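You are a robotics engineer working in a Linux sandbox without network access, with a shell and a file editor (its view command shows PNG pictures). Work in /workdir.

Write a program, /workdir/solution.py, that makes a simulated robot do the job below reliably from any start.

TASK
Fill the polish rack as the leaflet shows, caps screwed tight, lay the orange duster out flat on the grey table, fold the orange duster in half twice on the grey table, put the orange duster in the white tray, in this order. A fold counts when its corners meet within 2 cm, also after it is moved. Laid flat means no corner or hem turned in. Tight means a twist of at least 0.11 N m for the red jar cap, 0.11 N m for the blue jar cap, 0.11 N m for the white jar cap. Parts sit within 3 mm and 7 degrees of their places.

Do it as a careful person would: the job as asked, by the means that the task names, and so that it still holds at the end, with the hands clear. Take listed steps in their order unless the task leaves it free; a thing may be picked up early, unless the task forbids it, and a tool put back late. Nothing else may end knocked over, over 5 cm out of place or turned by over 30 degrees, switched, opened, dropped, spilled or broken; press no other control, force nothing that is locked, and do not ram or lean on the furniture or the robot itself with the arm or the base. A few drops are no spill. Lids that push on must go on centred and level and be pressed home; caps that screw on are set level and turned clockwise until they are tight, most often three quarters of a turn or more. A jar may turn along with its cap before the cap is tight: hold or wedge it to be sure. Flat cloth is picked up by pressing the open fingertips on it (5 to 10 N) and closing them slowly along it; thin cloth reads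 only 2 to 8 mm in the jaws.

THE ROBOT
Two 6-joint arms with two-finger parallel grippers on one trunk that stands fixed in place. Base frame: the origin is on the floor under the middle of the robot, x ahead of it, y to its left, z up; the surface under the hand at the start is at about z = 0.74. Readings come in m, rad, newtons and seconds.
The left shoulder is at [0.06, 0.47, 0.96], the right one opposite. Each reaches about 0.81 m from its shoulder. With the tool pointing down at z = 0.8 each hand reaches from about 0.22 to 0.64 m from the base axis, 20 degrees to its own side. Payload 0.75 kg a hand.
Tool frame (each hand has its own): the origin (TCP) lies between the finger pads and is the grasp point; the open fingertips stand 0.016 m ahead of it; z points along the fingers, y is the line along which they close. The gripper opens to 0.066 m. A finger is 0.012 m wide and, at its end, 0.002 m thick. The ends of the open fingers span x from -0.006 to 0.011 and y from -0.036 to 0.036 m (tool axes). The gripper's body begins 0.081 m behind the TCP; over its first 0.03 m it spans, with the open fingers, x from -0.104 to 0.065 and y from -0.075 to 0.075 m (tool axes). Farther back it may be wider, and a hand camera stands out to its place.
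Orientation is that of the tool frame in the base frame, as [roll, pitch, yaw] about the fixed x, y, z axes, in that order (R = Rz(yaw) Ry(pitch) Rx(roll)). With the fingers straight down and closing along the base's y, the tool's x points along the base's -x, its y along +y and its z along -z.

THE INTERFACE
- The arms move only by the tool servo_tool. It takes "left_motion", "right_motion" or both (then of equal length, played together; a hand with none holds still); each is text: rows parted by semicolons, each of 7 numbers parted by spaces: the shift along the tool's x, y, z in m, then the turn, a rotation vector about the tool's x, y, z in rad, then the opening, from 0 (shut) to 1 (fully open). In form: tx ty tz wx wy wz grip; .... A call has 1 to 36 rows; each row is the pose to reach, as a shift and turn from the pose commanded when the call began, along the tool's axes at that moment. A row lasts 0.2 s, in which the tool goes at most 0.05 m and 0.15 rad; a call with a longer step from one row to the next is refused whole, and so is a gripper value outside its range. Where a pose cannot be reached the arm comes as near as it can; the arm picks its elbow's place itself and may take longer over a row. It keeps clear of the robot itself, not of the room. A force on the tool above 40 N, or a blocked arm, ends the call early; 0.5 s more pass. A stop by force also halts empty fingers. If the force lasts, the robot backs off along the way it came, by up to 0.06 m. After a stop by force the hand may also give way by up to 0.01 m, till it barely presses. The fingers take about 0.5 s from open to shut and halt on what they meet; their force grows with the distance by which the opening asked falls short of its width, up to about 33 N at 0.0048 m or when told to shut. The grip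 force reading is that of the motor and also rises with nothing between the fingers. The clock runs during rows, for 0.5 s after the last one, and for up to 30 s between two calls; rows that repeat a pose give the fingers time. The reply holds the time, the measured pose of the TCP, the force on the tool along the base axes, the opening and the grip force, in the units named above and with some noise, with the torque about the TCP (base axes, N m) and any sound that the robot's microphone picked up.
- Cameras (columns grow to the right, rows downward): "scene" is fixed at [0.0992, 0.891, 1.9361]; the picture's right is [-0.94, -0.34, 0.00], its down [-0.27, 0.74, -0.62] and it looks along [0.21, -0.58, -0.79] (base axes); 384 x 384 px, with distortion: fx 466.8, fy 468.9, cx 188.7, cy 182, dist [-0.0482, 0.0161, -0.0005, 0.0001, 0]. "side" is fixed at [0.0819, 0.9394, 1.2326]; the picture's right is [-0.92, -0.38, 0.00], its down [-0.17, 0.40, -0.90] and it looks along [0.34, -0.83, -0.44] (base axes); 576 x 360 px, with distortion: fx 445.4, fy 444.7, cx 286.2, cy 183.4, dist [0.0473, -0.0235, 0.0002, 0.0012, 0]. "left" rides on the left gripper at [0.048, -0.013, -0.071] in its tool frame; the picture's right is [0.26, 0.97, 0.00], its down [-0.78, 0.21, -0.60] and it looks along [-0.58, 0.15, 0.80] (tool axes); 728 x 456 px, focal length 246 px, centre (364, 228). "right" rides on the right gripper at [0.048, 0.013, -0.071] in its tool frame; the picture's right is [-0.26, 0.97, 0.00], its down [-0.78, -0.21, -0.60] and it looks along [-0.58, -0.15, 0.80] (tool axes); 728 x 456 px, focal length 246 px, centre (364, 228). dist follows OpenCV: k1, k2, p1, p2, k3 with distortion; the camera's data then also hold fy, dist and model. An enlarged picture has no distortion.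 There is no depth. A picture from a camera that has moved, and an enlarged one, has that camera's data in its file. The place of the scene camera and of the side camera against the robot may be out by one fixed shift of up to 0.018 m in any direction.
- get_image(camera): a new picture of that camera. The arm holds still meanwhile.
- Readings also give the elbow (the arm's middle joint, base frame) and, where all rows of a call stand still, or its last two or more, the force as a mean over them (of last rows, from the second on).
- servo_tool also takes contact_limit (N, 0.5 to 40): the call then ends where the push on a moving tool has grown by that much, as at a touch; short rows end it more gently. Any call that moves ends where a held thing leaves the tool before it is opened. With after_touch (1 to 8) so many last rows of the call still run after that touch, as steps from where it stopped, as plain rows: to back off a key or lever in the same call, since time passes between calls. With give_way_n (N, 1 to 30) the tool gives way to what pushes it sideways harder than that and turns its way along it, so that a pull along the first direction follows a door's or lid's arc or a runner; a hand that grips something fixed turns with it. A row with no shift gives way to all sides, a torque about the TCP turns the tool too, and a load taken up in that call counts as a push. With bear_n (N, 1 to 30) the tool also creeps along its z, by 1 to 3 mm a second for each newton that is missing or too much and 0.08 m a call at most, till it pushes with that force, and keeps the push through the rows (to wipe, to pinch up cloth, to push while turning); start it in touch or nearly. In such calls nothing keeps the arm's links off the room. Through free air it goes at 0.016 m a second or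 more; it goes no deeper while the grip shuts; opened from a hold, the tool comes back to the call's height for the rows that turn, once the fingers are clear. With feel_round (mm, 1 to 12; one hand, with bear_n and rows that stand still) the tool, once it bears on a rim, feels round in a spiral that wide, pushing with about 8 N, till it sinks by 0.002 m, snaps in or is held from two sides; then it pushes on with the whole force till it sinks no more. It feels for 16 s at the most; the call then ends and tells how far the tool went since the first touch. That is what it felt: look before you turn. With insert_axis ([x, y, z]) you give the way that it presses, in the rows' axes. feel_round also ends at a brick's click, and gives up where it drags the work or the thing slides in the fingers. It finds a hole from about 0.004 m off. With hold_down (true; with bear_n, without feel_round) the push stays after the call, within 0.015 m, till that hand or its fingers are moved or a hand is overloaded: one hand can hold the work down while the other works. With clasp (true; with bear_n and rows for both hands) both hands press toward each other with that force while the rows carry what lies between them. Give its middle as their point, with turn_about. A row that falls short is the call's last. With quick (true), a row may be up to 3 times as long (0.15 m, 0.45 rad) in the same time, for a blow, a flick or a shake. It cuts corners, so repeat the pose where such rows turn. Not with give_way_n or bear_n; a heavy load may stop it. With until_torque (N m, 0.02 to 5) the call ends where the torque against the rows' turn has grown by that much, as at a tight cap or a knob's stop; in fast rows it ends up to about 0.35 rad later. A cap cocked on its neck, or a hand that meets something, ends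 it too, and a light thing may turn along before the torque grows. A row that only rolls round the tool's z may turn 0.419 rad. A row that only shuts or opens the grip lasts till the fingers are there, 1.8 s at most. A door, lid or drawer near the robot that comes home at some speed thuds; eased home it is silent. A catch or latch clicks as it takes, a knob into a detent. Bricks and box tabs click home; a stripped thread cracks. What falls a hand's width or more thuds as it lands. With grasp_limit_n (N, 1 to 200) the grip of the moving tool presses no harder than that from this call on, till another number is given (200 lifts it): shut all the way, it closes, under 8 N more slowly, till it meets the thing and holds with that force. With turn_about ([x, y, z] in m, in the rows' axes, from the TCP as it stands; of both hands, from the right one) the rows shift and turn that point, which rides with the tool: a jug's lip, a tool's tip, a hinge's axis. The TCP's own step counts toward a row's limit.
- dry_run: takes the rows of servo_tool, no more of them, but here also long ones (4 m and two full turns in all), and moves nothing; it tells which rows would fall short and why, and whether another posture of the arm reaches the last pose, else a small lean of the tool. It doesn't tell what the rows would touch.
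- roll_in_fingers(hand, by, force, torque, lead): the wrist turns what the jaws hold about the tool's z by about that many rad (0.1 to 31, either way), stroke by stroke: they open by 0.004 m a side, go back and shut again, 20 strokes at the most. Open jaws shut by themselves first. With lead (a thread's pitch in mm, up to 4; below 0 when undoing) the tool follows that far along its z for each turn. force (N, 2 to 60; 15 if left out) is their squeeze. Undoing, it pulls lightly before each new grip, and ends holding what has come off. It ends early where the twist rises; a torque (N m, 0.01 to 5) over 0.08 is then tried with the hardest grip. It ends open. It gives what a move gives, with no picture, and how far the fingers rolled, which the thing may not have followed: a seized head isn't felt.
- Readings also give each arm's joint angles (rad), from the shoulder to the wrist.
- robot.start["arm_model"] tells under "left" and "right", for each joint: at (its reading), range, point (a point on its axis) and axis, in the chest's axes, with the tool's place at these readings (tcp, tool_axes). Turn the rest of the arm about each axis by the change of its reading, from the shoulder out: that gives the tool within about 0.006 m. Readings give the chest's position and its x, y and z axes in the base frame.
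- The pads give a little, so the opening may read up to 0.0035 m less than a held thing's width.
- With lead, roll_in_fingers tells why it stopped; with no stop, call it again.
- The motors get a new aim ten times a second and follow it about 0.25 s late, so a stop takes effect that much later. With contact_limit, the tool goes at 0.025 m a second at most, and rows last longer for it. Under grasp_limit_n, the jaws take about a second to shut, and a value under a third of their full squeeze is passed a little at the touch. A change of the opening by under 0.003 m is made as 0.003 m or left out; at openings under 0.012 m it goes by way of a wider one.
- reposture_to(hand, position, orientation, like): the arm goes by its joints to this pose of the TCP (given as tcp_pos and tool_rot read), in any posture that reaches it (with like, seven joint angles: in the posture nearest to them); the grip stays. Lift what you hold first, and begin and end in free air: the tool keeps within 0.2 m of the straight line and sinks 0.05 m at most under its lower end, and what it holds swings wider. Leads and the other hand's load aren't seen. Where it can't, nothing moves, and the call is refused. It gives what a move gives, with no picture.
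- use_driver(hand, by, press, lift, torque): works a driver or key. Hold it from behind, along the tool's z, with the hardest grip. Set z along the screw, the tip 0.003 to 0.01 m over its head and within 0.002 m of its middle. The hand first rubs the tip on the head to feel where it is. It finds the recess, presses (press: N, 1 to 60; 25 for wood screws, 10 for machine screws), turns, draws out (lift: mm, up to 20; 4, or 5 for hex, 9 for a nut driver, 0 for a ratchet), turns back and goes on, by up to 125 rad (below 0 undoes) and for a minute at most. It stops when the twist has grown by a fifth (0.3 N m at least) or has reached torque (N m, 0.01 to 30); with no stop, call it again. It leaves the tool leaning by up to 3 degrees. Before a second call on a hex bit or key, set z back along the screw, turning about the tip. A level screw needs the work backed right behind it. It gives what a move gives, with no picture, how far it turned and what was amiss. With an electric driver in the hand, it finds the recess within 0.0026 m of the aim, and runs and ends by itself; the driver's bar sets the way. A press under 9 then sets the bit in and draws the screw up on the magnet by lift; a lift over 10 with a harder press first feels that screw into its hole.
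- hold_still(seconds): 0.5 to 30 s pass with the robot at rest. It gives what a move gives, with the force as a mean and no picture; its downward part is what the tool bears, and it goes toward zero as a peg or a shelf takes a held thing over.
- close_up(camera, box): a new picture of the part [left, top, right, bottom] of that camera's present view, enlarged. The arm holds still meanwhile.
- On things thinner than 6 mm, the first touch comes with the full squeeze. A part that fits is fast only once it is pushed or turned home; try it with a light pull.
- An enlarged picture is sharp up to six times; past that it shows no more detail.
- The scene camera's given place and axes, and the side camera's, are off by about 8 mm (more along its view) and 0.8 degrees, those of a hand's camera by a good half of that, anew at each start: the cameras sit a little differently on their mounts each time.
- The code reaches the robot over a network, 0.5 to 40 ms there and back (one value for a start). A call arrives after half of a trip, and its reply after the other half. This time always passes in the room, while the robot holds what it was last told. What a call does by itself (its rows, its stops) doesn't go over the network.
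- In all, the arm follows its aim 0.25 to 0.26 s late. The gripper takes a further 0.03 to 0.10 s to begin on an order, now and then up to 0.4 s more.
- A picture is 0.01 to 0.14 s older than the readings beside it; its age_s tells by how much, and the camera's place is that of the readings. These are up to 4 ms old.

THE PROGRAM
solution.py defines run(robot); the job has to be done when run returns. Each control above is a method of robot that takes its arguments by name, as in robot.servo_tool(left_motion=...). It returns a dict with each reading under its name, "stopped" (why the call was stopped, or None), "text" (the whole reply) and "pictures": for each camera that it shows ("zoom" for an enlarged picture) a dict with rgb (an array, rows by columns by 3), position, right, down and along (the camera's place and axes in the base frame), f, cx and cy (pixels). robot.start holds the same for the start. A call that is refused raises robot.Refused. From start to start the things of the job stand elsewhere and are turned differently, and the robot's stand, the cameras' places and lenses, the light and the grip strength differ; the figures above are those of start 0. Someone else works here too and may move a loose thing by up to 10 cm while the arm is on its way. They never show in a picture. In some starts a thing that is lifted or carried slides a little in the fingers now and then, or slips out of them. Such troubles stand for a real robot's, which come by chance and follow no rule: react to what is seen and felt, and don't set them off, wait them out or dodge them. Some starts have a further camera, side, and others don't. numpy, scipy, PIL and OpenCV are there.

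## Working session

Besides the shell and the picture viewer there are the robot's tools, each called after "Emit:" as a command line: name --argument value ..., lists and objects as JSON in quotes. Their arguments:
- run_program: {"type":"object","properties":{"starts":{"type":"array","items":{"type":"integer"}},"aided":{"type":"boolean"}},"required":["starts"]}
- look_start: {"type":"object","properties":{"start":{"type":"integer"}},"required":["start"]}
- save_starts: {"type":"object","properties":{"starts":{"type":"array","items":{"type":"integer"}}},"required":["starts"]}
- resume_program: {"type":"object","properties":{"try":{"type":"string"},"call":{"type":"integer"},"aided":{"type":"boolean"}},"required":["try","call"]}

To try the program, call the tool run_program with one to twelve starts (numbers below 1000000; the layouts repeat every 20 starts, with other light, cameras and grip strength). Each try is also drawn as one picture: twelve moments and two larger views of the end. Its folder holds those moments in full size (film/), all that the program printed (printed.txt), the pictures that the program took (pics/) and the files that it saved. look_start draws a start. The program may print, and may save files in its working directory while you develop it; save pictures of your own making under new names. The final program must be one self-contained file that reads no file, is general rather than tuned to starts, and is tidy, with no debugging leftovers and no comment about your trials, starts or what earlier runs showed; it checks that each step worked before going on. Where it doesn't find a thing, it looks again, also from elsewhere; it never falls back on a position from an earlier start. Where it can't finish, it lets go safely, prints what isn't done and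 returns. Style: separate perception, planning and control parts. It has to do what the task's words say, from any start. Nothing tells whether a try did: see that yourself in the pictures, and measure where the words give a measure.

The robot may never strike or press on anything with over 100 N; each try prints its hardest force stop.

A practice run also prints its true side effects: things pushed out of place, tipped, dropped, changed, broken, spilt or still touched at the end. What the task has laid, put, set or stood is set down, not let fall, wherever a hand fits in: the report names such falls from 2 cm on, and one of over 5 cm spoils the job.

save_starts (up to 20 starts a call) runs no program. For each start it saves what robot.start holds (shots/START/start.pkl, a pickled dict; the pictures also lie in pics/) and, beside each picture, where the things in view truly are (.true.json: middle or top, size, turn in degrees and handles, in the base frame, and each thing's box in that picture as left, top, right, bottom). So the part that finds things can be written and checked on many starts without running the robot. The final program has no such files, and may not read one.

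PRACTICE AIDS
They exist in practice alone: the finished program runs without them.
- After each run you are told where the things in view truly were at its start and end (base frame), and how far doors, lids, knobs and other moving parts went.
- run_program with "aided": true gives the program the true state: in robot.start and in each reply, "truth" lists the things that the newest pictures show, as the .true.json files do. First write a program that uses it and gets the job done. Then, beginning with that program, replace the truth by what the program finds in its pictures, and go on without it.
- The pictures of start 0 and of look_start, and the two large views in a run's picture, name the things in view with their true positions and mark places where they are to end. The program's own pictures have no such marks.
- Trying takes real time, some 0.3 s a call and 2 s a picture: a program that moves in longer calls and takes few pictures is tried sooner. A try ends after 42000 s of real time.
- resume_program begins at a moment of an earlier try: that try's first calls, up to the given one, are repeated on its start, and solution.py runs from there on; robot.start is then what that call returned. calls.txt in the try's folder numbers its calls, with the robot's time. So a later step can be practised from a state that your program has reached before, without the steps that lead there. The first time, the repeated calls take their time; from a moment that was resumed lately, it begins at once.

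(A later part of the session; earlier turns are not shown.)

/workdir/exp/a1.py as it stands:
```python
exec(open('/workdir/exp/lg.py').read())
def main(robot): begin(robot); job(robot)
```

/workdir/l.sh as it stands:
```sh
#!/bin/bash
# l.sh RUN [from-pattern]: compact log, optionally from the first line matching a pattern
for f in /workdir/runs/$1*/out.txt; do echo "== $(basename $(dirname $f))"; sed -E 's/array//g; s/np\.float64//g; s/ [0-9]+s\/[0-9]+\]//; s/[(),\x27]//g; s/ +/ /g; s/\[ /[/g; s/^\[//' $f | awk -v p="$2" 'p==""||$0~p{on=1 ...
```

Emit:
run_program --starts '[500,501,502,504,506,507,509,511,512,513,517,519]' --aided true

```text
start 500: the program ran to its end; ended at 712 s after 436 calls; force stops 0; side effects: none; picture: runs/095_start500/film.png
truly, at the start (base frame, m): coarse compound jar middle [0.435, 0.398, 0.773], turned -90.0 degrees; fine compound jar middle [0.435, 0.336, 0.773], turned -90.0 degrees; finish compound jar middle [0.435, 0.46, 0.773], turned -90.0 degrees; rough sanding block middle [0.4, 0.243, 0.774], turned -90.0 degrees; smooth sanding block middle [0.4, 0.289, 0.774], turned -90.0 degrees; red jar cap middle [0.365, 0.336, 0.753], turned 90.0 degrees; blue jar cap middle [0.318, 0.485, 0.752], turned -142.0 degrees; white jar cap middle [0.365, 0.398, 0.753], turned 90.0 degrees; orange duster middle [0.37, -0.2, 0.764], its own corners [[0.382, -0.18, 0.747], [0.447, -0.255, 0.75], [0.416, -0.161, 0.789], [0.269, -0.097, 0.782]], 31% lying open; grey table top [0.598, 0.045, 0.74], turned -90.0 degrees; linen tray top [0.657, -0.304, 0.744], turned -96.0 degrees; blue dish middle [0.398, -0.204, 0.755], turned -86.0 degrees; hard rubber board middle [0.46, 0.355, 0.743], turned -90.0 degrees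; beech polish rack middle [0.53, 0.355, 0.759], turned -90.0 degrees
truly, at the end (base frame, m): coarse compound jar middle [0.537, 0.451, 0.783], turned -93.0 degrees; fine compound jar middle [0.536, 0.391, 0.783], turned -93.0 degrees; finish compound jar middle [0.535, 0.331, 0.783], turned 176.0 degrees; rough sanding block middle [0.534, 0.282, 0.784], turned -91.0 degrees; smooth sanding block middle [0.533, 0.243, 0.784], turned -91.0 degrees; red jar cap middle [0.537, 0.451, 0.806], turned -78.0 degrees; blue jar cap middle [0.536, 0.391, 0.806], turned 34.0 degrees; white jar cap middle [0.535, 0.331, 0.806], turned -93.0 degrees; orange duster middle [0.37, -0.2, 0.764], its own corners [[0.382, -0.18, 0.747], [0.447, -0.255, 0.75], [0.416, -0.161, 0.789], [0.269, -0.097, 0.782]], 31% lying open; grey table top [0.598, 0.045, 0.74], turned -90.0 degrees; linen tray top [0.657, -0.304, 0.744], turned -96.0 degrees; hard rubber board middle [0.46, 0.355, 0.743], turned -90.0 degrees; beech polish rack middle [0.53, 0.355, 0.759], turned -91.0 degrees

start 501: the program ran to its end; ended at 704 s after 440 calls; force stops 0; side effects: none; picture: runs/095_start501/film.png
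truly, at the start (base frame, m): coarse compound jar middle [0.435, 0.398, 0.773], turned -90.0 degrees; fine compound jar middle [0.435, 0.336, 0.773], turned -90.0 degrees; finish compound jar middle [0.373, 0.519, 0.769], turned 89.0 degrees; rough sanding block middle [0.4, 0.243, 0.774], turned -90.0 degrees; smooth sanding block middle [0.4, 0.289, 0.774], turned -90.0 degrees; red jar cap middle [0.365, 0.336, 0.753], turned 90.0 degrees; blue jar cap middle [0.452, 0.461, 0.753], turned -164.0 degrees; white jar cap middle [0.365, 0.398, 0.753], turned 90.0 degrees; orange duster middle [0.371, -0.273, 0.764], its own corners [[0.386, -0.255, 0.747], [0.439, -0.339, 0.75], [0.423, -0.242, 0.789], [0.288, -0.155, 0.782]], 31% lying open; grey table top [0.598, 0.045, 0.74], turned -90.0 degrees; linen tray top [0.649, -0.305, 0.744], turned -82.0 degrees; blue dish middle [0.398, -0.281, 0.755], turned -95.0 degrees; hard rubber board middle [0.46, 0.355, 0.743], turned -90.0 degrees; beech polish rack middle [0.53, 0.355, 0.759], turned -90.0 degrees
truly, at the end (base frame, m): coarse compound jar middle [0.536, 0.45, 0.783], turned -94.0 degrees; fine compound jar middle [0.533, 0.39, 0.783], turned -94.0 degrees; finish compound jar middle [0.53, 0.333, 0.785], turned -2.0 degrees; rough sanding block middle [0.4, 0.243, 0.774], turned -90.0 degrees; smooth sanding block middle [0.401, 0.289, 0.774], turned -90.0 degrees; red jar cap middle [0.536, 0.45, 0.806], turned -78.0 degrees; blue jar cap middle [0.533, 0.39, 0.806], turned 13.0 degrees; white jar cap middle [0.53, 0.337, 0.808], turned -60.0 degrees; orange duster middle [0.371, -0.273, 0.764], its own corners [[0.386, -0.255, 0.747], [0.439, -0.339, 0.75], [0.423, -0.242, 0.789], [0.288, -0.155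, 0.782]], 31% lying open; grey table top [0.598, 0.045, 0.74], turned -90.0 degrees; linen tray top [0.649, -0.305, 0.744], turned -82.0 degrees; hard rubber board middle [0.46, 0.355, 0.743], turned -90.0 degrees; blue dish middle [0.398, -0.281, 0.755], turned -95.0 degrees; beech polish rack middle [0.527, 0.355, 0.759], turned -92.0 degrees

start 502: the program ran to its end; ended at 850 s after 594 calls; force stops 0; side effects: none; picture: runs/095_start502/film.png
truly, at the start (base frame, m): coarse compound jar middle [0.485, 0.348, 0.773], turned -90.0 degrees; fine compound jar middle [0.485, 0.286, 0.773], turned -90.0 degrees; finish compound jar middle [0.445, 0.443, 0.773], turned -45.0 degrees; rough sanding block middle [0.45, 0.193, 0.774], turned -90.0 degrees; smooth sanding block middle [0.45, 0.239, 0.774], turned -90.0 degrees; red jar cap middle [0.415, 0.286, 0.753], turned 90.0 degrees; blue jar cap middle [0.362, 0.444, 0.751], turned -52.0 degrees; white jar cap middle [0.415, 0.348, 0.753], turned 90.0 degrees; orange duster middle [0.409, -0.369, 0.764], its own corners [[0.42, -0.349, 0.747], [0.489, -0.419, 0.75], [0.453, -0.327, 0.789], [0.303, -0.271, 0.782]], 31% lying open; grey table top [0.648, -0.005, 0.74], turned -90.0 degrees; linen tray top [0.695, -0.39, 0.744], turned -89.0 degrees; blue dish middle [0.437, -0.372, 0.755], turned -82.0 degrees; hard rubber board middle [0.51, 0.305, 0.743], turned -90.0 degrees; beech polish rack middle [0.58, 0.305, 0.759], turned -90.0 degrees
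truly, at the end (base frame, m): coarse compound jar middle [0.582, 0.402, 0.783], turned -93.0 degrees; fine compound jar middle [0.581, 0.342, 0.783], turned -94.0 degrees; finish compound jar middle [0.58, 0.282, 0.783], turned -94.0 degrees; rough sanding block middle [0.579, 0.234, 0.784], turned -91.0 degrees; smooth sanding block middle [0.449, 0.242, 0.774], turned -90.0 degrees; red jar cap middle [0.582, 0.402, 0.806], turned -78.0 degrees; blue jar cap middle [0.581, 0.342, 0.806], turned 140.0 degrees; white jar cap middle [0.58, 0.282, 0.806], turned -93.0 degrees; orange duster middle [0.409, -0.369, 0.764], its own corners [[0.42, -0.349, 0.747], [0.489, -0.419, 0.75], [0.453, -0.327, 0.789], [0.303, -0.271, 0.782]], 31% lying open; grey table top [0.648, -0.005, 0.74], turned -90.0 degrees; linen tray top [0.695, -0.39, 0.744], turned -89.0 degrees; blue dish middle [0.437, -0.372, 0.755], turned -82.0 degrees

start 504: the program ran to its end; ended at 1036 s after 572 calls; force stops 0; side effects: none; picture: runs/095_start504/film.png
truly, at the start (base frame, m): coarse compound jar middle [0.435, 0.298, 0.773], turned -90.0 degrees; fine compound jar middle [0.435, 0.236, 0.773], turned -90.0 degrees; finish compound jar middle [0.307, 0.325, 0.77], turned 62.0 degrees; rough sanding block middle [0.4, 0.143, 0.774], turned -90.0 degrees; smooth sanding block middle [0.4, 0.189, 0.774], turned -90.0 degrees; red jar cap middle [0.365, 0.236, 0.753], turned 90.0 degrees; blue jar cap middle [0.444, 0.403, 0.753], turned -163.0 degrees; white jar cap middle [0.365, 0.298, 0.753], turned 90.0 degrees; orange duster middle [0.369, -0.39, 0.764], its own corners [[0.382, -0.372, 0.747], [0.442, -0.451, 0.75], [0.418, -0.355, 0.789],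 [0.276, -0.28, 0.782]], 32% lying open; grey table top [0.598, -0.055, 0.74], turned -90.0 degrees; linen tray top [0.653, -0.408, 0.744], turned -96.0 degrees; hard rubber board middle [0.46, 0.255, 0.743], turned -90.0 degrees; beech polish rack middle [0.53, 0.255, 0.759], turned -90.0 degrees; blue dish middle [0.397, -0.397, 0.755], turned -90.0 degrees
truly, at the end (base frame, m): coarse compound jar middle [0.533, 0.351, 0.783], turned -92.0 degrees; fine compound jar middle [0.533, 0.291, 0.783], turned -91.0 degrees; finish compound jar middle [0.534, 0.231, 0.783], turned 88.0 degrees; rough sanding block middle [0.534, 0.183, 0.784], turned 90.0 degrees; smooth sanding block middle [0.535, 0.144, 0.784], turned 90.0 degrees; red jar cap middle [0.533, 0.351, 0.806], turned -63.0 degrees; blue jar cap middle [0.533, 0.291, 0.806], turned -75.0 degrees; white jar cap middle [0.534, 0.231, 0.806], turned -78.0 degrees; orange duster middle [0.628, -0.41, 0.757], its own corners [[0.555, -0.346, 0.758], [0.575, -0.33, 0.764], [0.578, -0.352, 0.772], [0.569, -0.345, 0.747]], 29% lying open; grey table top [0.598, -0.055, 0.74], turned -90.0 degrees; linen tray top [0.65, -0.409, 0.744], turned -97.0 degrees; blue dish middle [0.397, -0.397, 0.755], turned -90.0 degrees

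start 506: the program ran to its end; ended at 807 s after 555 calls; force stops 0; side effects: none; picture: runs/095_start506/film.png
truly, at the start (base frame, m): coarse compound jar middle [0.472, 0.376, 0.773], turned 147.0 degrees; fine compound jar middle [0.485, 0.286, 0.773], turned -90.0 degrees; finish compound jar middle [0.472, 0.439, 0.773], turned 147.0 degrees; rough sanding block middle [0.45, 0.193, 0.774], turned -90.0 degrees; smooth sanding block middle [0.45, 0.239, 0.774], turned -90.0 degrees; red jar cap middle [0.415, 0.286, 0.753], turned 90.0 degrees; blue jar cap middle [0.367, 0.413, 0.752], turned 105.0 degrees; white jar cap middle [0.415, 0.348, 0.753], turned 90.0 degrees; orange duster middle [0.406, -0.215, 0.764], its own corners [[0.421, -0.197, 0.747], [0.477, -0.278, 0.75], [0.457, -0.182, 0.789], [0.319, -0.1, 0.782]], 32% lying open; grey table top [0.648, -0.005, 0.74], turned -90.0 degrees; linen tray top [0.7, -0.365, 0.744], turned -104.0 degrees; blue dish middle [0.434, -0.222, 0.755], turned -92.0 degrees; hard rubber board middle [0.51, 0.305, 0.743], turned -90.0 degrees; beech polish rack middle [0.58, 0.305, 0.759], turned -90.0 degrees; white tray middle [0.7, -0.365, 0.752], turned -104.0 degrees
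truly, at the end (base frame, m): coarse compound jar middle [0.588, 0.402, 0.783], turned 85.0 degrees; fine compound jar middle [0.586, 0.342, 0.783], turned -94.0 degrees; finish compound jar middle [0.583, 0.282, 0.783], turned 86.0 degrees; rough sanding block middle [0.581, 0.234, 0.784], turned 87.0 degrees; smooth sanding block middle [0.433, 0.243, 0.774], turned -89.0 degrees; red jar cap middle [0.588, 0.402, 0.806], turned -77.0 degrees; blue jar cap middle [0.586, 0.342, 0.806], turned -34.0 degrees; white jar cap middle [0.583, 0.282, 0.806], turned -93.0 degrees; orange duster middle [0.406, -0.215, 0.764], its own corners [[0.421, -0.197, 0.747], [0.477, -0.278, 0.75], [0.457, -0.182, 0.789], [0.319, -0.1, 0.782]], 32% lying open; grey table top [0.648, -0.005, 0.74], turned -90.0 degrees; linen tray top [0.7, -0.365, 0.744], turned -104.0 degrees

start 507: the program ran to its end; ended at 2918 s after 1237 calls; force stops 0; side effects: none; picture: runs/095_start507/film.png
truly, at the start (base frame, m): coarse compound jar middle [0.485, 0.348, 0.773], turned -90.0 degrees; fine compound jar middle [0.485, 0.286, 0.773], turned -90.0 degrees; finish compound jar middle [0.492, 0.459, 0.771], turned 99.0 degrees; rough sanding block middle [0.45, 0.193, 0.774], turned -90.0 degrees; smooth sanding block middle [0.45, 0.239, 0.774], turned -90.0 degrees; red jar cap middle [0.415, 0.286, 0.753], turned 90.0 degrees; blue jar cap middle [0.406, 0.444, 0.753], turned -120.0 degrees; white jar cap middle [0.43, 0.389, 0.753], turned -86.0 degrees; orange duster middle [0.408, -0.352, 0.764], its own corners [[0.422, -0.334, 0.747], [0.48, -0.415, 0.75], [0.459, -0.319, 0.789], [0.319, -0.239, 0.782]], 32% lying open; grey table top [0.648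, -0.005, 0.74], turned -90.0 degrees; linen tray top [0.708, -0.382, 0.744], turned -71.0 degrees; hard rubber board middle [0.51, 0.305, 0.743], turned -90.0 degrees; beech polish rack middle [0.58, 0.305, 0.759], turned -90.0 degrees; blue dish middle [0.436, -0.359, 0.755], turned -92.0 degrees
truly, at the end (base frame, m): coarse compound jar middle [0.586, 0.401, 0.783], turned -93.0 degrees; fine compound jar middle [0.585, 0.341, 0.783], turned -93.0 degrees; finish compound jar middle [0.584, 0.281, 0.783], turned -2.0 degrees; rough sanding block middle [0.584, 0.233, 0.784], turned 89.0 degrees; smooth sanding block middle [0.583, 0.193, 0.784], turned 89.0 degrees; red jar cap middle [0.586, 0.401, 0.806], turned -79.0 degrees; blue jar cap middle [0.585, 0.341, 0.806], turned 55.0 degrees; white jar cap middle [0.584, 0.281, 0.806], turned 93.0 degrees; orange duster middle [0.451, -0.038, 0.745], its own corners [[0.572, 0.104, 0.743], [0.386, 0.095, 0.748], [0.383, -0.177, 0.749], [0.58, -0.173, 0.743]], 81% lying open; grey table top [0.648, -0.005, 0.74], turned -90.0 degrees; linen tray top [0.708, -0.382, 0.744], turned -71.0 degrees; blue dish middle [0.436, -0.359, 0.755], turned -92.0 degrees

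start 509: the program ran to its end; ended at 513 s after 343 calls; force stops 0; side effects: none; picture: runs/095_start509/film.png
truly, at the start (base frame, m): coarse compound jar middle [0.485, 0.348, 0.773], turned -90.0 degrees; fine compound jar middle [0.485, 0.286, 0.773], turned -90.0 degrees; finish compound jar middle [0.485, 0.41, 0.773], turned -90.0 degrees; rough sanding block middle [0.45, 0.193, 0.774], turned -90.0 degrees; smooth sanding block middle [0.361, 0.422, 0.768], turned 2.0 degrees; red jar cap middle [0.415, 0.286, 0.753], turned 90.0 degrees; blue jar cap middle [0.424, 0.406, 0.753], turned -122.0 degrees; white jar cap middle [0.415, 0.348, 0.753], turned 90.0 degrees; orange duster middle [0.411, -0.347, 0.764], its own corners [[0.425, -0.328, 0.747], [0.483, -0.409, 0.75], [0.461, -0.313, 0.789], [0.321, -0.235, 0.782]], 32% lying open; grey table top [0.648, -0.005, 0.74], turned -90.0 degrees; linen tray top [0.708, -0.369, 0.744], turned -101.0 degrees; hard rubber board middle [0.51, 0.305, 0.743], turned -90.0 degrees; beech polish rack middle [0.58, 0.305, 0.759], turned -90.0 degrees; blue dish middle [0.439, -0.354, 0.755], turned -91.0 degrees
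truly, at the end (base frame, m): coarse compound jar middle [0.584, 0.426, 0.783], turned -95.0 degrees; fine compound jar middle [0.58, 0.366, 0.783], turned -96.0 degrees; finish compound jar middle [0.576, 0.306, 0.783], turned 175.0 degrees; rough sanding block middle [0.569, 0.263, 0.792], turned -94.0 degrees; smooth sanding block middle [0.571, 0.218, 0.784], turned 86.0 degrees; red jar cap middle [0.584, 0.426, 0.806], turned -79.0 degrees; blue jar cap middle [0.58, 0.366, 0.806], turned 53.0 degrees; white jar cap middle [0.576, 0.306, 0.806], turned -95.0 degrees; orange duster middle [0.411, -0.347, 0.764], its own corners [[0.425, -0.328, 0.747], [0.483, -0.409, 0.75], [0.461, -0.313, 0.789], [0.321, -0.235, 0.782]], 32% lying open; grey table top [0.648, -0.005, 0.74], turned -90.0 degrees; linen tray top [0.708, -0.369, 0.744], turned -101.0 degrees; blue dish middle [0.439, -0.354, 0.755], turned -91.0 degrees

start 511: the program ran to its end; ended at 812 s after 591 calls; force stops 0; side effects: none; picture: runs/095_start511/film.png
truly, at the start (base frame, m): coarse compound jar middle [0.485, 0.348, 0.773], turned -90.0 degrees; fine compound jar middle [0.485, 0.286, 0.773], turned -90.0 degrees; finish compound jar middle [0.356, 0.437, 0.77], turned 83.0 degrees; rough sanding block middle [0.45, 0.193, 0.774], turned -90.0 degrees; smooth sanding block middle [0.45, 0.239, 0.774], turned -90.0 degrees; red jar cap middle [0.415, 0.286, 0.753], turned 90.0 degrees; blue jar cap middle [0.415, 0.41, 0.753], turned 90.0 degrees; white jar cap middle [0.415, 0.348, 0.753], turned 90.0 degrees; orange duster middle [0.405, -0.29, 0.764], its own corners [[0.419, -0.271, 0.747], [0.478, -0.351, 0.75], [0.455, -0.255, 0.789],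 [0.313, -0.179, 0.782]], 32% lying open; grey table top [0.648, -0.005, 0.74], turned -90.0 degrees; linen tray top [0.695, -0.361, 0.744], turned -99.0 degrees; hard rubber board middle [0.51, 0.305, 0.743], turned -90.0 degrees; blue dish middle [0.433, -0.297, 0.755], turned -90.0 degrees; beech polish rack middle [0.58, 0.305, 0.759], turned -90.0 degrees
truly, at the end (base frame, m): coarse compound jar middle [0.584, 0.401, 0.783], turned -92.0 degrees; fine compound jar middle [0.584, 0.341, 0.783], turned -92.0 degrees; finish compound jar middle [0.584, 0.281, 0.783], turned -3.0 degrees; rough sanding block middle [0.585, 0.233, 0.784], turned -89.0 degrees; smooth sanding block middle [0.45, 0.24, 0.774], turned -87.0 degrees; red jar cap middle [0.584, 0.401, 0.806], turned -77.0 degrees; blue jar cap middle [0.584, 0.341, 0.806], turned -104.0 degrees; white jar cap middle [0.584, 0.281, 0.806], turned -93.0 degrees; orange duster middle [0.405, -0.29, 0.764], its own corners [[0.419, -0.271, 0.747], [0.478, -0.351, 0.75], [0.455, -0.255, 0.789], [0.313, -0.179, 0.782]], 32% lying open; grey table top [0.648, -0.005, 0.74], turned -90.0 degrees; linen tray top [0.695, -0.361, 0.744], turned -99.0 degrees; blue dish middle [0.433, -0.297, 0.755], turned -90.0 degrees

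start 512: the program ran to its end; ended at 804 s after 522 calls; force stops 0; side effects: none; picture: runs/095_start512/film.png
truly, at the start (base frame, m): coarse compound jar middle [0.435, 0.298, 0.773], turned -90.0 degrees; fine compound jar middle [0.435, 0.236, 0.773], turned -90.0 degrees; finish compound jar middle [0.308, 0.334, 0.77], turned 165.0 degrees; rough sanding block middle [0.4, 0.143, 0.774], turned -90.0 degrees; smooth sanding block middle [0.317, 0.408, 0.768], turned -57.0 degrees; red jar cap middle [0.365, 0.236, 0.753], turned 90.0 degrees; blue jar cap middle [0.379, 0.411, 0.751], turned -79.0 degrees; white jar cap middle [0.365, 0.298, 0.753], turned 90.0 degrees; orange duster middle [0.384, -0.404, 0.764], its own corners [[0.398, -0.385, 0.747], [0.457, -0.465, 0.75], [0.434, -0.369, 0.789], [0.293, -0.292, 0.782]], 31% lying open; grey table top [0.598, -0.055, 0.74], turned -90.0 degrees; linen tray top [0.657, -0.419, 0.744], turned -97.0 degrees; blue dish middle [0.412, -0.41, 0.755], turned -91.0 degrees; hard rubber board middle [0.46, 0.255, 0.743], turned -90.0 degrees; beech polish rack middle [0.53, 0.255, 0.759], turned -90.0 degrees
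truly, at the end (base frame, m): coarse compound jar middle [0.537, 0.35, 0.783], turned -93.0 degrees; fine compound jar middle [0.536, 0.29, 0.783], turned -94.0 degrees; finish compound jar middle [0.534, 0.23, 0.783], turned 177.0 degrees; rough sanding block middle [0.534, 0.183, 0.784], turned -91.0 degrees; smooth sanding block middle [0.532, 0.142, 0.784], turned 90.0 degrees; red jar cap middle [0.537, 0.35, 0.806], turned -64.0 degrees; blue jar cap middle [0.536, 0.29, 0.806], turned 37.0 degrees; white jar cap middle [0.534, 0.23, 0.806], turned -77.0 degrees; orange duster middle [0.384, -0.404, 0.764], its own corners [[0.398, -0.385, 0.747], [0.457, -0.465, 0.75], [0.434, -0.369, 0.789], [0.293, -0.292, 0.782]], 31% lying open; grey table top [0.598, -0.055, 0.74], turned -90.0 degrees; linen tray top [0.657, -0.419, 0.744], turned -97.0 degrees; blue dish middle [0.412, -0.41, 0.755], turned -91.0 degrees

start 513: the program ran to its end; ended at 864 s after 598 calls; force stops 0; side effects: none; picture: runs/095_start513/film.png
truly, at the start (base frame, m): coarse compound jar middle [0.485, 0.348, 0.773], turned -90.0 degrees; fine compound jar middle [0.485, 0.286, 0.773], turned -90.0 degrees; finish compound jar middle [0.475, 0.443, 0.773], turned -74.0 degrees; rough sanding block middle [0.45, 0.193, 0.774], turned -90.0 degrees; smooth sanding block middle [0.45, 0.239, 0.774], turned -90.0 degrees; red jar cap middle [0.415, 0.286, 0.753], turned 90.0 degrees; blue jar cap middle [0.382, 0.419, 0.753], turned -94.0 degrees; white jar cap middle [0.415, 0.348, 0.753], turned 90.0 degrees; orange duster middle [0.42, -0.316, 0.764], its own corners [[0.431, -0.296, 0.747], [0.499, -0.368, 0.75], [0.465, -0.276, 0.789], [0.316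, -0.217, 0.782]], 32% lying open; grey table top [0.648, -0.005, 0.74], turned -90.0 degrees; linen tray top [0.7, -0.362, 0.744], turned -95.0 degrees; hard rubber board middle [0.51, 0.305, 0.743], turned -90.0 degrees; blue dish middle [0.448, -0.319, 0.755], turned -83.0 degrees; beech polish rack middle [0.58, 0.305, 0.759], turned -90.0 degrees
truly, at the end (base frame, m): coarse compound jar middle [0.588, 0.401, 0.783], turned -94.0 degrees; fine compound jar middle [0.586, 0.341, 0.783], turned -95.0 degrees; finish compound jar middle [0.584, 0.281, 0.783], turned -94.0 degrees; rough sanding block middle [0.583, 0.233, 0.784], turned -92.0 degrees; smooth sanding block middle [0.45, 0.24, 0.774], turned -89.0 degrees; red jar cap middle [0.588, 0.401, 0.806], turned -79.0 degrees; blue jar cap middle [0.586, 0.341, 0.806], turned 81.0 degrees; white jar cap middle [0.584, 0.281, 0.806], turned -94.0 degrees; orange duster middle [0.42, -0.316, 0.764], its own corners [[0.431, -0.296, 0.747], [0.499, -0.368, 0.75], [0.465, -0.276, 0.789], [0.316, -0.217, 0.782]], 32% lying open; grey table top [0.648, -0.005, 0.74], turned -90.0 degrees; linen tray top [0.7, -0.362, 0.744], turned -95.0 degrees; blue dish middle [0.448, -0.319, 0.755], turned -83.0 degrees

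start 517: the program ran to its end; ended at 811 s after 499 calls; force stops 0; side effects: none; picture: runs/095_start517/film.png
truly, at the start (base frame, m): coarse compound jar middle [0.435, 0.298, 0.773], turned -90.0 degrees; fine compound jar middle [0.435, 0.236, 0.773], turned -90.0 degrees; finish compound jar middle [0.43, 0.389, 0.773], turned 95.0 degrees; rough sanding block middle [0.4, 0.143, 0.774], turned -90.0 degrees; smooth sanding block middle [0.4, 0.189, 0.774], turned -90.0 degrees; red jar cap middle [0.365, 0.236, 0.753], turned 90.0 degrees; blue jar cap middle [0.315, 0.414, 0.747], turned 138.0 degrees; white jar cap middle [0.351, 0.34, 0.753], turned -15.0 degrees; orange duster middle [0.357, -0.366, 0.764], its own corners [[0.37, -0.347, 0.747], [0.433, -0.423, 0.75], [0.405, -0.328, 0.789], [0.259, -0.261, 0.782]], 31% lying open; grey table top [0.598, -0.055, 0.74], turned -90.0 degrees; linen tray top [0.638, -0.409, 0.744], turned -90.0 degrees; hard rubber board middle [0.46, 0.255, 0.743], turned -90.0 degrees; blue dish middle [0.385, -0.371, 0.755], turned -87.0 degrees; beech polish rack middle [0.53, 0.255, 0.759], turned -90.0 degrees
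truly, at the end (base frame, m): coarse compound jar middle [0.534, 0.351, 0.783], turned -92.0 degrees; fine compound jar middle [0.534, 0.29, 0.783], turned -90.0 degrees; finish compound jar middle [0.534, 0.231, 0.783], turned -2.0 degrees; rough sanding block middle [0.534, 0.183, 0.784], turned -90.0 degrees; smooth sanding block middle [0.534, 0.143, 0.784], turned -90.0 degrees; red jar cap middle [0.534, 0.351, 0.806], turned -62.0 degrees; blue jar cap middle [0.534, 0.29, 0.806], turned -42.0 degrees; white jar cap middle [0.534, 0.231, 0.806], turned 164.0 degrees; orange duster middle [0.357, -0.366, 0.764], its own corners [[0.37, -0.347, 0.747], [0.433, -0.423, 0.75], [0.405, -0.328, 0.789], [0.259, -0.261, 0.782]], 31% lying open; grey table top [0.598, -0.055, 0.74], turned -90.0 degrees; linen tray top [0.638, -0.409, 0.744], turned -90.0 degrees; blue dish middle [0.385, -0.371, 0.755], turned -87.0 degrees

start 519: the program ran to its end; ended at 755 s after 497 calls; force stops 0; side effects: none; picture: runs/095_start519/film.png
truly, at the start (base frame, m): coarse compound jar middle [0.435, 0.498, 0.773], turned -90.0 degrees; fine compound jar middle [0.435, 0.436, 0.773], turned -90.0 degrees; finish compound jar middle [0.426, 0.572, 0.773], turned 14.0 degrees; rough sanding block middle [0.4, 0.343, 0.774], turned -90.0 degrees; smooth sanding block middle [0.4, 0.389, 0.774], turned -90.0 degrees; red jar cap middle [0.365, 0.436, 0.753], turned 90.0 degrees; blue jar cap middle [0.345, 0.542, 0.753], turned -3.0 degrees; white jar cap middle [0.365, 0.498, 0.753], turned 90.0 degrees; orange duster middle [0.364, -0.126, 0.764], its own corners [[0.377, -0.106, 0.747], [0.439, -0.184, 0.75], [0.413, -0.089, 0.789],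 [0.269, -0.018, 0.782]], 32% lying open; grey table top [0.598, 0.145, 0.74], turned -90.0 degrees; linen tray top [0.625, -0.195, 0.744], turned -90.0 degrees; blue dish middle [0.392, -0.131, 0.755], turned -88.0 degrees; hard rubber board middle [0.46, 0.455, 0.743], turned -90.0 degrees; beech polish rack middle [0.53, 0.455, 0.759], turned -90.0 degrees
truly, at the end (base frame, m): coarse compound jar middle [0.534, 0.551, 0.783], turned -2.0 degrees; fine compound jar middle [0.534, 0.491, 0.783], turned -92.0 degrees; finish compound jar middle [0.534, 0.431, 0.783], turned -92.0 degrees; rough sanding block middle [0.535, 0.383, 0.784], turned 90.0 degrees; smooth sanding block middle [0.535, 0.343, 0.784], turned -90.0 degrees; red jar cap middle [0.534, 0.551, 0.806], turned -77.0 degrees; blue jar cap middle [0.534, 0.491, 0.806], turned -156.0 degrees; white jar cap middle [0.534, 0.431, 0.806], turned -107.0 degrees; orange duster middle [0.364, -0.126, 0.764], its own corners [[0.377, -0.106, 0.747], [0.439, -0.184, 0.75], [0.413, -0.089, 0.789], [0.269, -0.018, 0.782]], 32% lying open; grey table top [0.598, 0.145, 0.74], turned -90.0 degrees; linen tray top [0.625, -0.195, 0.744], turned -90.0 degrees; hard rubber board middle [0.46, 0.455, 0.743], turned -90.0 degrees; beech polish rack middle [0.529, 0.455, 0.759], turned -90.0 degrees
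```

```bash
cd /workdir; for f in runs/095*/out.txt; do echo $(basename $(dirname $f)) $(wc -l <$f) $(tail -1 $f | cut -c1-150); done
```

```text
095_start500 6 [436 712s/1006] PRINT Not done: the duster is not folded and put away.
095_start501 17 [440 704s/1078] PRINT Not done: the white cap is not in the rack; the rough block is not in the rack; the smooth block is not in the rack; the duster
095_start502 14 [594 850s/1192] PRINT Not done: the smooth block is not in the rack; the duster is not folded and put away.
095_start504 25 [572 1036s/1838] PRINT The rack is filled and the folded duster is in the tray.
095_start506 12 [555 807s/1165] PRINT Not done: the smooth block is not in the rack; the duster is not folded and put away.
095_start507 95 [1237 2918s/5750] PRINT Not done: the duster is not folded and put away.
095_start509 6 [343 513s/770] PRINT Not done: the smooth block is not in the rack; the duster is not folded and put away.
095_start511 12 [591 812s/1179] PRINT Not done: the smooth block is not in the rack; the duster is not folded and put away.
095_start512 8 [522 804s/1138] PRINT Not done: the duster is not folded and put away.
095_start513 13 [598 864s/1204] PRINT Not done: the smooth block is not in the rack; the duster is not folded and put away.
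095_start517 6 [499 811s/1120] PRINT Not done: the duster is not folded and put away.
095_start519 8 [497 755s/1061] PRINT Not done: the duster is not folded and put away.
```

```bash
cd /workdir; for s in 500 501 502 506 509 511 512 513 517 519; do ./l.sh 095_start$s | grep -v "Not done" | sed 's/Trying again as//; s/PRINT//' | cut -c1-170 | awk '{k=$0; sub(/^[0-9]+ /,"",k); if(k==p){printf " +"}else{printf "\n%s",$0}; p=k}'; done
```

```text
== 095_start500
165 call servo_tool {until_torque: 0.12} stopped in row 11 left hand: the torque grew by the amount asked; the commanded pose is now the measured one []
271 call servo_tool {until_torque: 0.12} stopped in row 10 left hand: the torque grew by the amount asked; the commanded pose is now the measured one []
328   the rough block was not found.
363 SEATS [coarse [1. 0.5 0. ] 0 0 fine j [1. -0.5 0. ] 0 0 finish [0. 0.5 0. ] 0 0 red c [0. 0. 23.] 0 blue [0. 0. 23.] 0 white [0. 0. 23.] 0 rough [0.3 0.6 -0.5] 0 0 sm
435  Stopping as the right arm could not be calibrated.
== 095_start501
162 call servo_tool {until_torque: 0.12} stopped in row 11 left hand: the torque grew by the amount asked; the commanded pose is now the measured one []
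180   the blue cap is not between the fingers.
239 call servo_tool {until_torque: 0.12} stopped in row 12 left hand: the torque grew by the amount asked; the commanded pose is now the measured one []
307 call servo_tool {} stopped in row 1 left hand: the held thing left the tool; the commanded pose is now the measured one []
316 call servo_tool {until_torque: 0.12} stopped in row 3 left hand: the torque grew by the amount asked; the commanded pose is now the measured one []
321 call servo_tool {} stopped in row 1 left hand: the held thing left the tool; the commanded pose is now the measured one [] +
325   the fingers slipped off the white cap.
337 call servo_tool {until_torque: 0.12} stopped in row 3 left hand: the torque grew by the amount asked; the commanded pose is now the measured one []
343 call servo_tool {} stopped in row 1 left hand: the held thing left the tool; the commanded pose is now the measured one []
346   the fingers slipped off the white cap.
363   there is no way to take the white cap. + + +
439  Stopping as the white cap would not go into its place.
== 095_start502
61 call servo_tool {bear_n: 6 feel_round: 3 insert_axis: [0.060962176871012304 0.0365164434039166 0.9974718854946618]} stopped in row 3 left hand: it sank and bears again
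172 call servo_tool {until_torque: 0.12} stopped in row 12 left hand: the torque grew by the amount asked; the commanded pose is now the measured one []
236   there is no way to take the white cap. +
316 call servo_tool {until_torque: 0.12} stopped in row 12 left hand: the torque grew by the amount asked; the commanded pose is now the measured one []
334   the rough block cannot be set into its place as it is held.
402   the rack is not where it was. + +
513   the smooth block cannot be set into its place as it is held. + +
593  Stopping as the smooth block would not go into its place.
== 095_start506
121 call servo_tool {bear_n: 6 feel_round: 3 insert_axis: [0.09087445682576006 0.03643311417217099 0.9951956899466259]} stopped in row 3 left hand: it sank and bears agai
173 call servo_tool {until_torque: 0.12} stopped in row 10 left hand: the torque grew by the amount asked; the commanded pose is now the measured one []
222 call servo_tool {until_torque: 0.12} stopped in row 17 left hand: the torque grew by the amount asked; the commanded pose is now the measured one []
272 call servo_tool {until_torque: 0.12} stopped in row 10 left hand: the torque grew by the amount asked; the commanded pose is now the measured one []
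332   the rack is not where it was.
365   the smooth block cannot be set into its place as it is held. + + +
539   the rack is not where it was.
554  Stopping as the smooth block would not go into its place.
== 095_start509
121 call servo_tool {bear_n: 6 feel_round: 3 insert_axis: [0.044984814037660234 0.03455074260858423 0.9983900103121988]} stopped in row 3 left hand: it sank and bears aga
174 call servo_tool {until_torque: 0.12} stopped in row 9 left hand: the torque grew by the amount asked; the commanded pose is now the measured one []
234 call servo_tool {until_torque: 0.12} stopped in row 16 left hand: the torque grew by the amount asked; the commanded pose is now the measured one []
284 call servo_tool {until_torque: 0.12} stopped in row 9 left hand: the torque grew by the amount asked; the commanded pose is now the measured one []
342  Stopping as the left hand cannot reach [0.6 0.2 0.8].
== 095_start511
172 call servo_tool {until_torque: 0.12} stopped in row 11 left hand: the torque grew by the amount asked; the commanded pose is now the measured one []
187   the blue cap is not between the fingers.
250 call servo_tool {until_torque: 0.12} stopped in row 7 left hand: the torque grew by the amount asked; the commanded pose is now the measured one []
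324   the rough block cannot be set into its place as it is held.
391   the rack is not where it was.
426   the smooth block cannot be set into its place as it is held. +
499   the rack is not where it was. +
574   the smooth block cannot be set into its place as it is held.
590  Stopping as the smooth block would not go into its place.
== 095_start512
223 call servo_tool {until_torque: 0.12} stopped in row 17 left hand: the torque grew by the amount asked; the commanded pose is now the measured one []
282 call servo_tool {until_torque: 0.12} stopped in row 8 left hand: the torque grew by the amount asked; the commanded pose is now the measured one []
314 call servo_tool {bear_n: 6 feel_round: 3 insert_axis: [0.053973759826109545 -0.11516728902747553 0.9918786865278916]} stopped in row 3 left hand: it sank and bears ag
317   the rough block cannot be set into its place as it is held.
388   the smooth block cannot be set into its place as it is held.
438 SEATS [coarse [0. 0.5 0. ] 0 0 fine j [0. -0.5 0. ] 0 0 finish [1. -0.5 0. ] 0 0 red c [0. 0. 23.] 0 blue [0. 0. 23.] 0 white [0. 0. 23.] 0 rough [0.2 1.6 -0.5] 0 0 s
521  Stopping as the right arm could not be calibrated.
== 095_start513
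174 call servo_tool {until_torque: 0.12} stopped in row 13 left hand: the torque grew by the amount asked; the commanded pose is now the measured one []
225 call servo_tool {until_torque: 0.12} stopped in row 9 left hand: the torque grew by the amount asked; the commanded pose is now the measured one []
283 call servo_tool {until_torque: 0.12} stopped in row 10 left hand: the torque grew by the amount asked; the commanded pose is now the measured one []
309   the rack is not where it was.
383   the rough block was not found.
399   the smooth block cannot be set into its place as it is held. +
469   the rack is not where it was.
502   the smooth block cannot be set into its place as it is held.
541   the rack is not where it was. +
597  Stopping as the smooth block would not go into its place.
== 095_start517
170 call servo_tool {until_torque: 0.12} stopped in row 9 left hand: the torque grew by the amount asked; the commanded pose is now the measured one [] +
267 call servo_tool {until_torque: 0.12} stopped in row 7 left hand: the torque grew by the amount asked; the commanded pose is now the measured one []
363 SEATS [coarse [0. 0.5 0. ] 0 0 fine j [-1. 0.5 0. ] 0 0 finish [0. -0.5 0. ] 0 0 red c [0. 0. 23.] 0 blue [0. 0. 23.] 0 white [0. 0. 23.] 0 rough [0. 0.5 -0.5] 0 0 sm
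498  Stopping as the right arm could not be calibrated.
== 095_start519
170 call servo_tool {until_torque: 0.12} stopped in row 17 left hand: the torque grew by the amount asked; the commanded pose is now the measured one []
224 call servo_tool {until_torque: 0.12} stopped in row 15 left hand: the torque grew by the amount asked; the commanded pose is now the measured one []
277 call servo_tool {until_torque: 0.12} stopped in row 14 left hand: the torque grew by the amount asked; the commanded pose is now the measured one []
302   the rack is not where it was.
368   the smooth block cannot be set into its place as it is held.
422 SEATS [coarse [0. 1.5 0. ] 0 0 fine j [1. 0.5 0. ] 0 0 finish [1. 0.5 0. ] 0 0 red c [0. 0. 23.] 0 blue [0. 0. 23.] 0 white [0. 0. 23.] 0 rough [1. 0.5 -0.5] 0 0 smoo
496  Stopping as the right arm could not be calibrated.
```

```bash
cd /workdir && ./l.sh 095_start504 make_room | cut -c1-170; ./l.sh 095_start507 make_room | cut -c1-150 | head -84; cat dev/hx.py; cat dev/sh.py
```

```text
== 095_start504
404 make_room [241 105] front [304 -95] dish [382.2 -403.1] y-1 tray [638.8 -421.3] y-9
419 survey spread a0.299 [130 189 103 149] z [0 -1 0 9]
424 pinch [7.0 5.1]
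452 survey spread a0.653 [256 245 178 152] z [0 0 25 18]
458 pinch [5.9 2.7]
469 survey spread a1.014 [272 267 270 264] z [0 0 8 8]
476 pinch [4.7 5.9]
486 survey f1 a0.515 [129 134 267 261 301 289] L [4 13 3] R [-15 -14 0]
493 call servo_tool {grasp_limit_n: 200} stopped in row 2 right hand: the held thing left the tool; the commanded pose is now the measured one []
494 pinch [7.8]
498 far_left_corner [33 -8] 86 4.7
500 end [y-4 l30>-86 19 4.7]
506 survey f2 a0.283 [130 140 138 127 184 194] out [14 -15 -6] side [3 8 12] z [3 25 15] MAX 29
522 slide tray [-21 17] miss [3 -4]
532 survey shove a0.288 [147 128 136 130 196 185] out [14 -14 -6] side [2 8 13] z [3 26 16] MAX 29
537 pinch [5.9]
539 end [y-5 l40>85 32 5.9]
549 survey tow a0.286 [140 128 137 130 191 187] out [13 -9 -6] side [-1 -7 15] z [11 24 17] MAX 25
566 slide tray [15 -14] miss [-4 0]
571 slide dish [0 0] miss [0 0]
572 PRINT The rack is filled and the folded duster is in the tray.
== 095_start507
508 make_room [294 156] front [330 -44] dish [421.4 -363.2] y-2 tray [693.5 -391.2] y18
523 survey spread a0.371 [136 21 276 234] z [0 0 0 33]
529 pinch Setback the left hand has no good hold of the duster
529 PRINT Trying again as the left hand has no good hold of the duster.
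536 survey spread a0.391 [148 5 284 255] z [0 0 0 7]
542 pinch [4.6]
552 survey spread a0.375 [52 36 298 271] z [0 23 0 14]
557 pinch [3.8 2.9]
571 survey spread a0.575 [117 254 192 287] z [3 1 3 15]
578 pinch [8.2 2.5]
606 survey spread a0.967 [257 264 270 251] z [0 0 13 0]
613 pinch [3.6 2.7]
614 call servo_tool {} stopped in row 14 right hand: the held thing left the tool; the commanded pose is now the measured one []
614 PRINT Trying again as the right hand has no good hold of the duster.
621 survey spread a0.400 [145 114 178 199] z [8 0 8 0]
626 pinch [2.7]
635 survey spread a0.498 [221 265 210 114] z [1 17 0 0]
640 pinch [2.5 8.2]
655 call servo_tool {} stopped in row 10 left hand: the held thing left the tool; the commanded pose is now the measured one []
655 PRINT Trying again as the left hand has no good hold of the duster.
665 survey spread a0.928 [271 267 270 194] z [8 5 0 0]
671 pinch [2.9]
680 survey spread a0.402 [343 315 32 72] z [6 6 -28 -28]
686 pinch [3.8 5.3]
715 survey spread a0.628 [154 257 199 278] z [5 0 0 4]
720 pinch [4.6 2.9]
733 survey spread a0.545 [128 220 218 279] z [25 1 25 19]
739 pinch [6.3 2.5]
749 survey spread a0.784 [250 266 198 233] z [0 0 0 6]
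755 pinch [2.1 6.3]
793 survey spread a0.848 [264 195 273 257] z [3 4 0 16]
798 pinch [2.9 6.9]
811 survey spread a1.012 [265 267 271 268] z [3 6 0 0]
816 pinch [6.5 6.7]
826 survey f1 a0.504 [118 115 287 266 304 296] L [-15 20 6] R [10 20 11]
826 PRINT Laying the duster out again as the first fold is not true.
838 survey spread a0.512 [122 118 290 268] z [7 1 7 1]
845 pinch [3.6 6.5]
855 survey spread a0.515 [119 130 295 258] z [0 1 8 1]
861 pinch [5.3 4.4]
870 survey spread a0.519 [138 131 271 261] z [0 1 9 1]
877 pinch [4.2 3.8]
890 survey spread a0.547 [147 129 271 262] z [1 1 5 1]
897 pinch Setback the right hand has no good hold of the duster
897 PRINT Trying again as the right hand has no good hold of the duster.
906 survey spread a0.546 [146 128 265 269] z [6 2 8 2]
911 pinch [4.0]
920 survey spread a0.359 [212 212 70 114] z [11 5 0 0]
925 pinch [2.7 2.5]
926 call servo_tool {} stopped in row 6 right hand: the held thing left the tool; the commanded pose is now the measured one []
926 PRINT Trying again as the right hand has no good hold of the duster.
934 survey spread a0.362 [241 222 37 113] z [13 3 0 0]
942 pinch [8.0]
951 survey spread a0.381 [278 287 31 110] z [7 -1 0 0]
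956 pinch Setback the right hand has no good hold of the duster
956 PRINT Trying again as the right hand has no good hold of the duster.
963 survey spread a0.368 [271 271 39 109] z [8 -1 0 0]
971 pinch [1.5]
972 PRINT Trying again as the right hand has no good hold of the duster.
977 survey spread a0.293 [180 153 84 129] z [9 0 0 0]
983 pinch [2.5 8.6]
993 survey spread a0.577 [268 176 185 150] z [7 0 0 23]
998 pinch [2.7 3.4]
1057 survey spread a0.816 [202 263 265 251] z [7 0 3 0]
1064 pinch [3.6 3.2]
1074 survey spread a1.010 [269 252 275 263] z [0 0 0 0]
1080 pinch [2.5 3.2]
1095 call servo_tool {} stopped in row 16 left hand: the held thing left the tool; the commanded pose is now the measured one []
1095 PRINT Trying again as the left hand has no good hold of the duster.
1105 survey spread a0.857 [265 199 272 240] z [0 0 2 20]
1111 pinch [3.2]
1120 survey spread a0.297 [252 251 13 75] z [13 13 0 0]
1125 pinch [7.8 7.6]
1126 call servo_tool {} stopped in row 9 left hand: the held thing left the tool; the commanded pose is now the measured one []
1126 PRINT Trying again as the left hand has no good hold of the duster.
1133 survey spread a0.324 [104 181 201 127] z [4 4 1 0]
1138 pinch [2.5]
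1147 survey spread a0.410 [317 265 24 99] z [31 31 1 19]
1154 pinch [7.1 2.5]
1181 survey spread a0.973 [266 239 272 263] z [0 0 0 0]
1186 pinch [3.6 3.4]
1197 survey spread a0.872 [236 226 276 265] z [0 0 0 10]
1202 pinch [4.0 3.6]
# pickling of objects whose classes live in the concatenated source
import pickle,glob,io,numpy as np
G={}
def _new(name): c=G[name]; return c.__new__(c)
class P(pickle.Pickler):
    def reducer_override(s,o):
        c=type(o)
        if G.get(c.__name__) is c and c.__module__==G['__name__']:
            d={k:v for k,v in o.__dict__.items() if k!='robot'}
            if c.__name__=='View': d['rgb']=d['rgb'].astype(np.float16)
            return _new,(c.__name__,),d,None,None,_set
        return NotImplemented
def _set(o,d):
    if 'rgb' in d: d['rgb']=d['rgb'].astype(np.float32)
    o.__dict__.update(d)
def dump(o,f): P(open(f,'wb')).dump(o)
def load(f): return pickle.load(open(glob.glob(f)[0],'rb'))
def source(g):
    global G
    exec(compile(''.join(open(f).read() for f in sorted(glob.glob('/workdir/src/*.py'))),'src','exec'),g); G=g
    np.set_printoptions(precision=2,suppress=True,linewidth=220)
# sh.py RUN cols height [from] [to] [kinds]: montage of v/*.png (+ views if 'v' in kinds)
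import sys,glob,os; sys.path.insert(0,'/workdir/dev')
import hx; hx.source(globals())
run,cols,H=sys.argv[1],int(sys.argv[2]),int(sys.argv[3]); a=int(sys.argv[4]) if len(sys.argv)>4 else 0; b=int(sys.argv[5]) if len(sys.argv)>5 else 1e9; kinds=sys.argv[6] if len(sys.argv)>6 else 'pc'
ims=[]
for f in sorted(glob.glob('/workdir/runs/%s*/v/*'%run)):
    n=os.path.basename(f); k='v' if n.endswith('pkl') else 's' if n.endswith('spr') else 'p' if n[4]=='.' else n[4]
    if not a<=int(n[:4])<=b or k not in kinds: continue
    im=hx.load(f).rgb[...,::-1].astype(np.uint8) if k=='v' else cv2.imread(f)
    im=cv2.resize(im,None,fx=H/im.shape[0],fy=H/im.shape[0],interpolation=cv2.INTER_AREA)[:H].copy()
    cv2.putText(im,f.split('/')[3].split('start')[1]+':'+n[:-4].lstrip('0'),(2,12),0,.45,(0,255,255)); ims.append(im)
rows=[np.hstack(ims[i:i+cols]) for i in range(0,len(ims),cols)]; W=max(r.shape[1] for r in rows)
cv2.imwrite('/workdir/view/m.png',np.vstack([np.pad(r,((0,0),(0,W-r.shape[1]),(0,0))) for r in rows])); print(len(ims),W,H*len(rows))
```

```bash
cd /workdir && python dev/sh.py 095_start507 10 200 0 9999 c && cp view/m.png view/m1.png && python dev/sh.py 095_start504 7 280 0 9999 c
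```

```text
35 2000 800
7 1961 280
```

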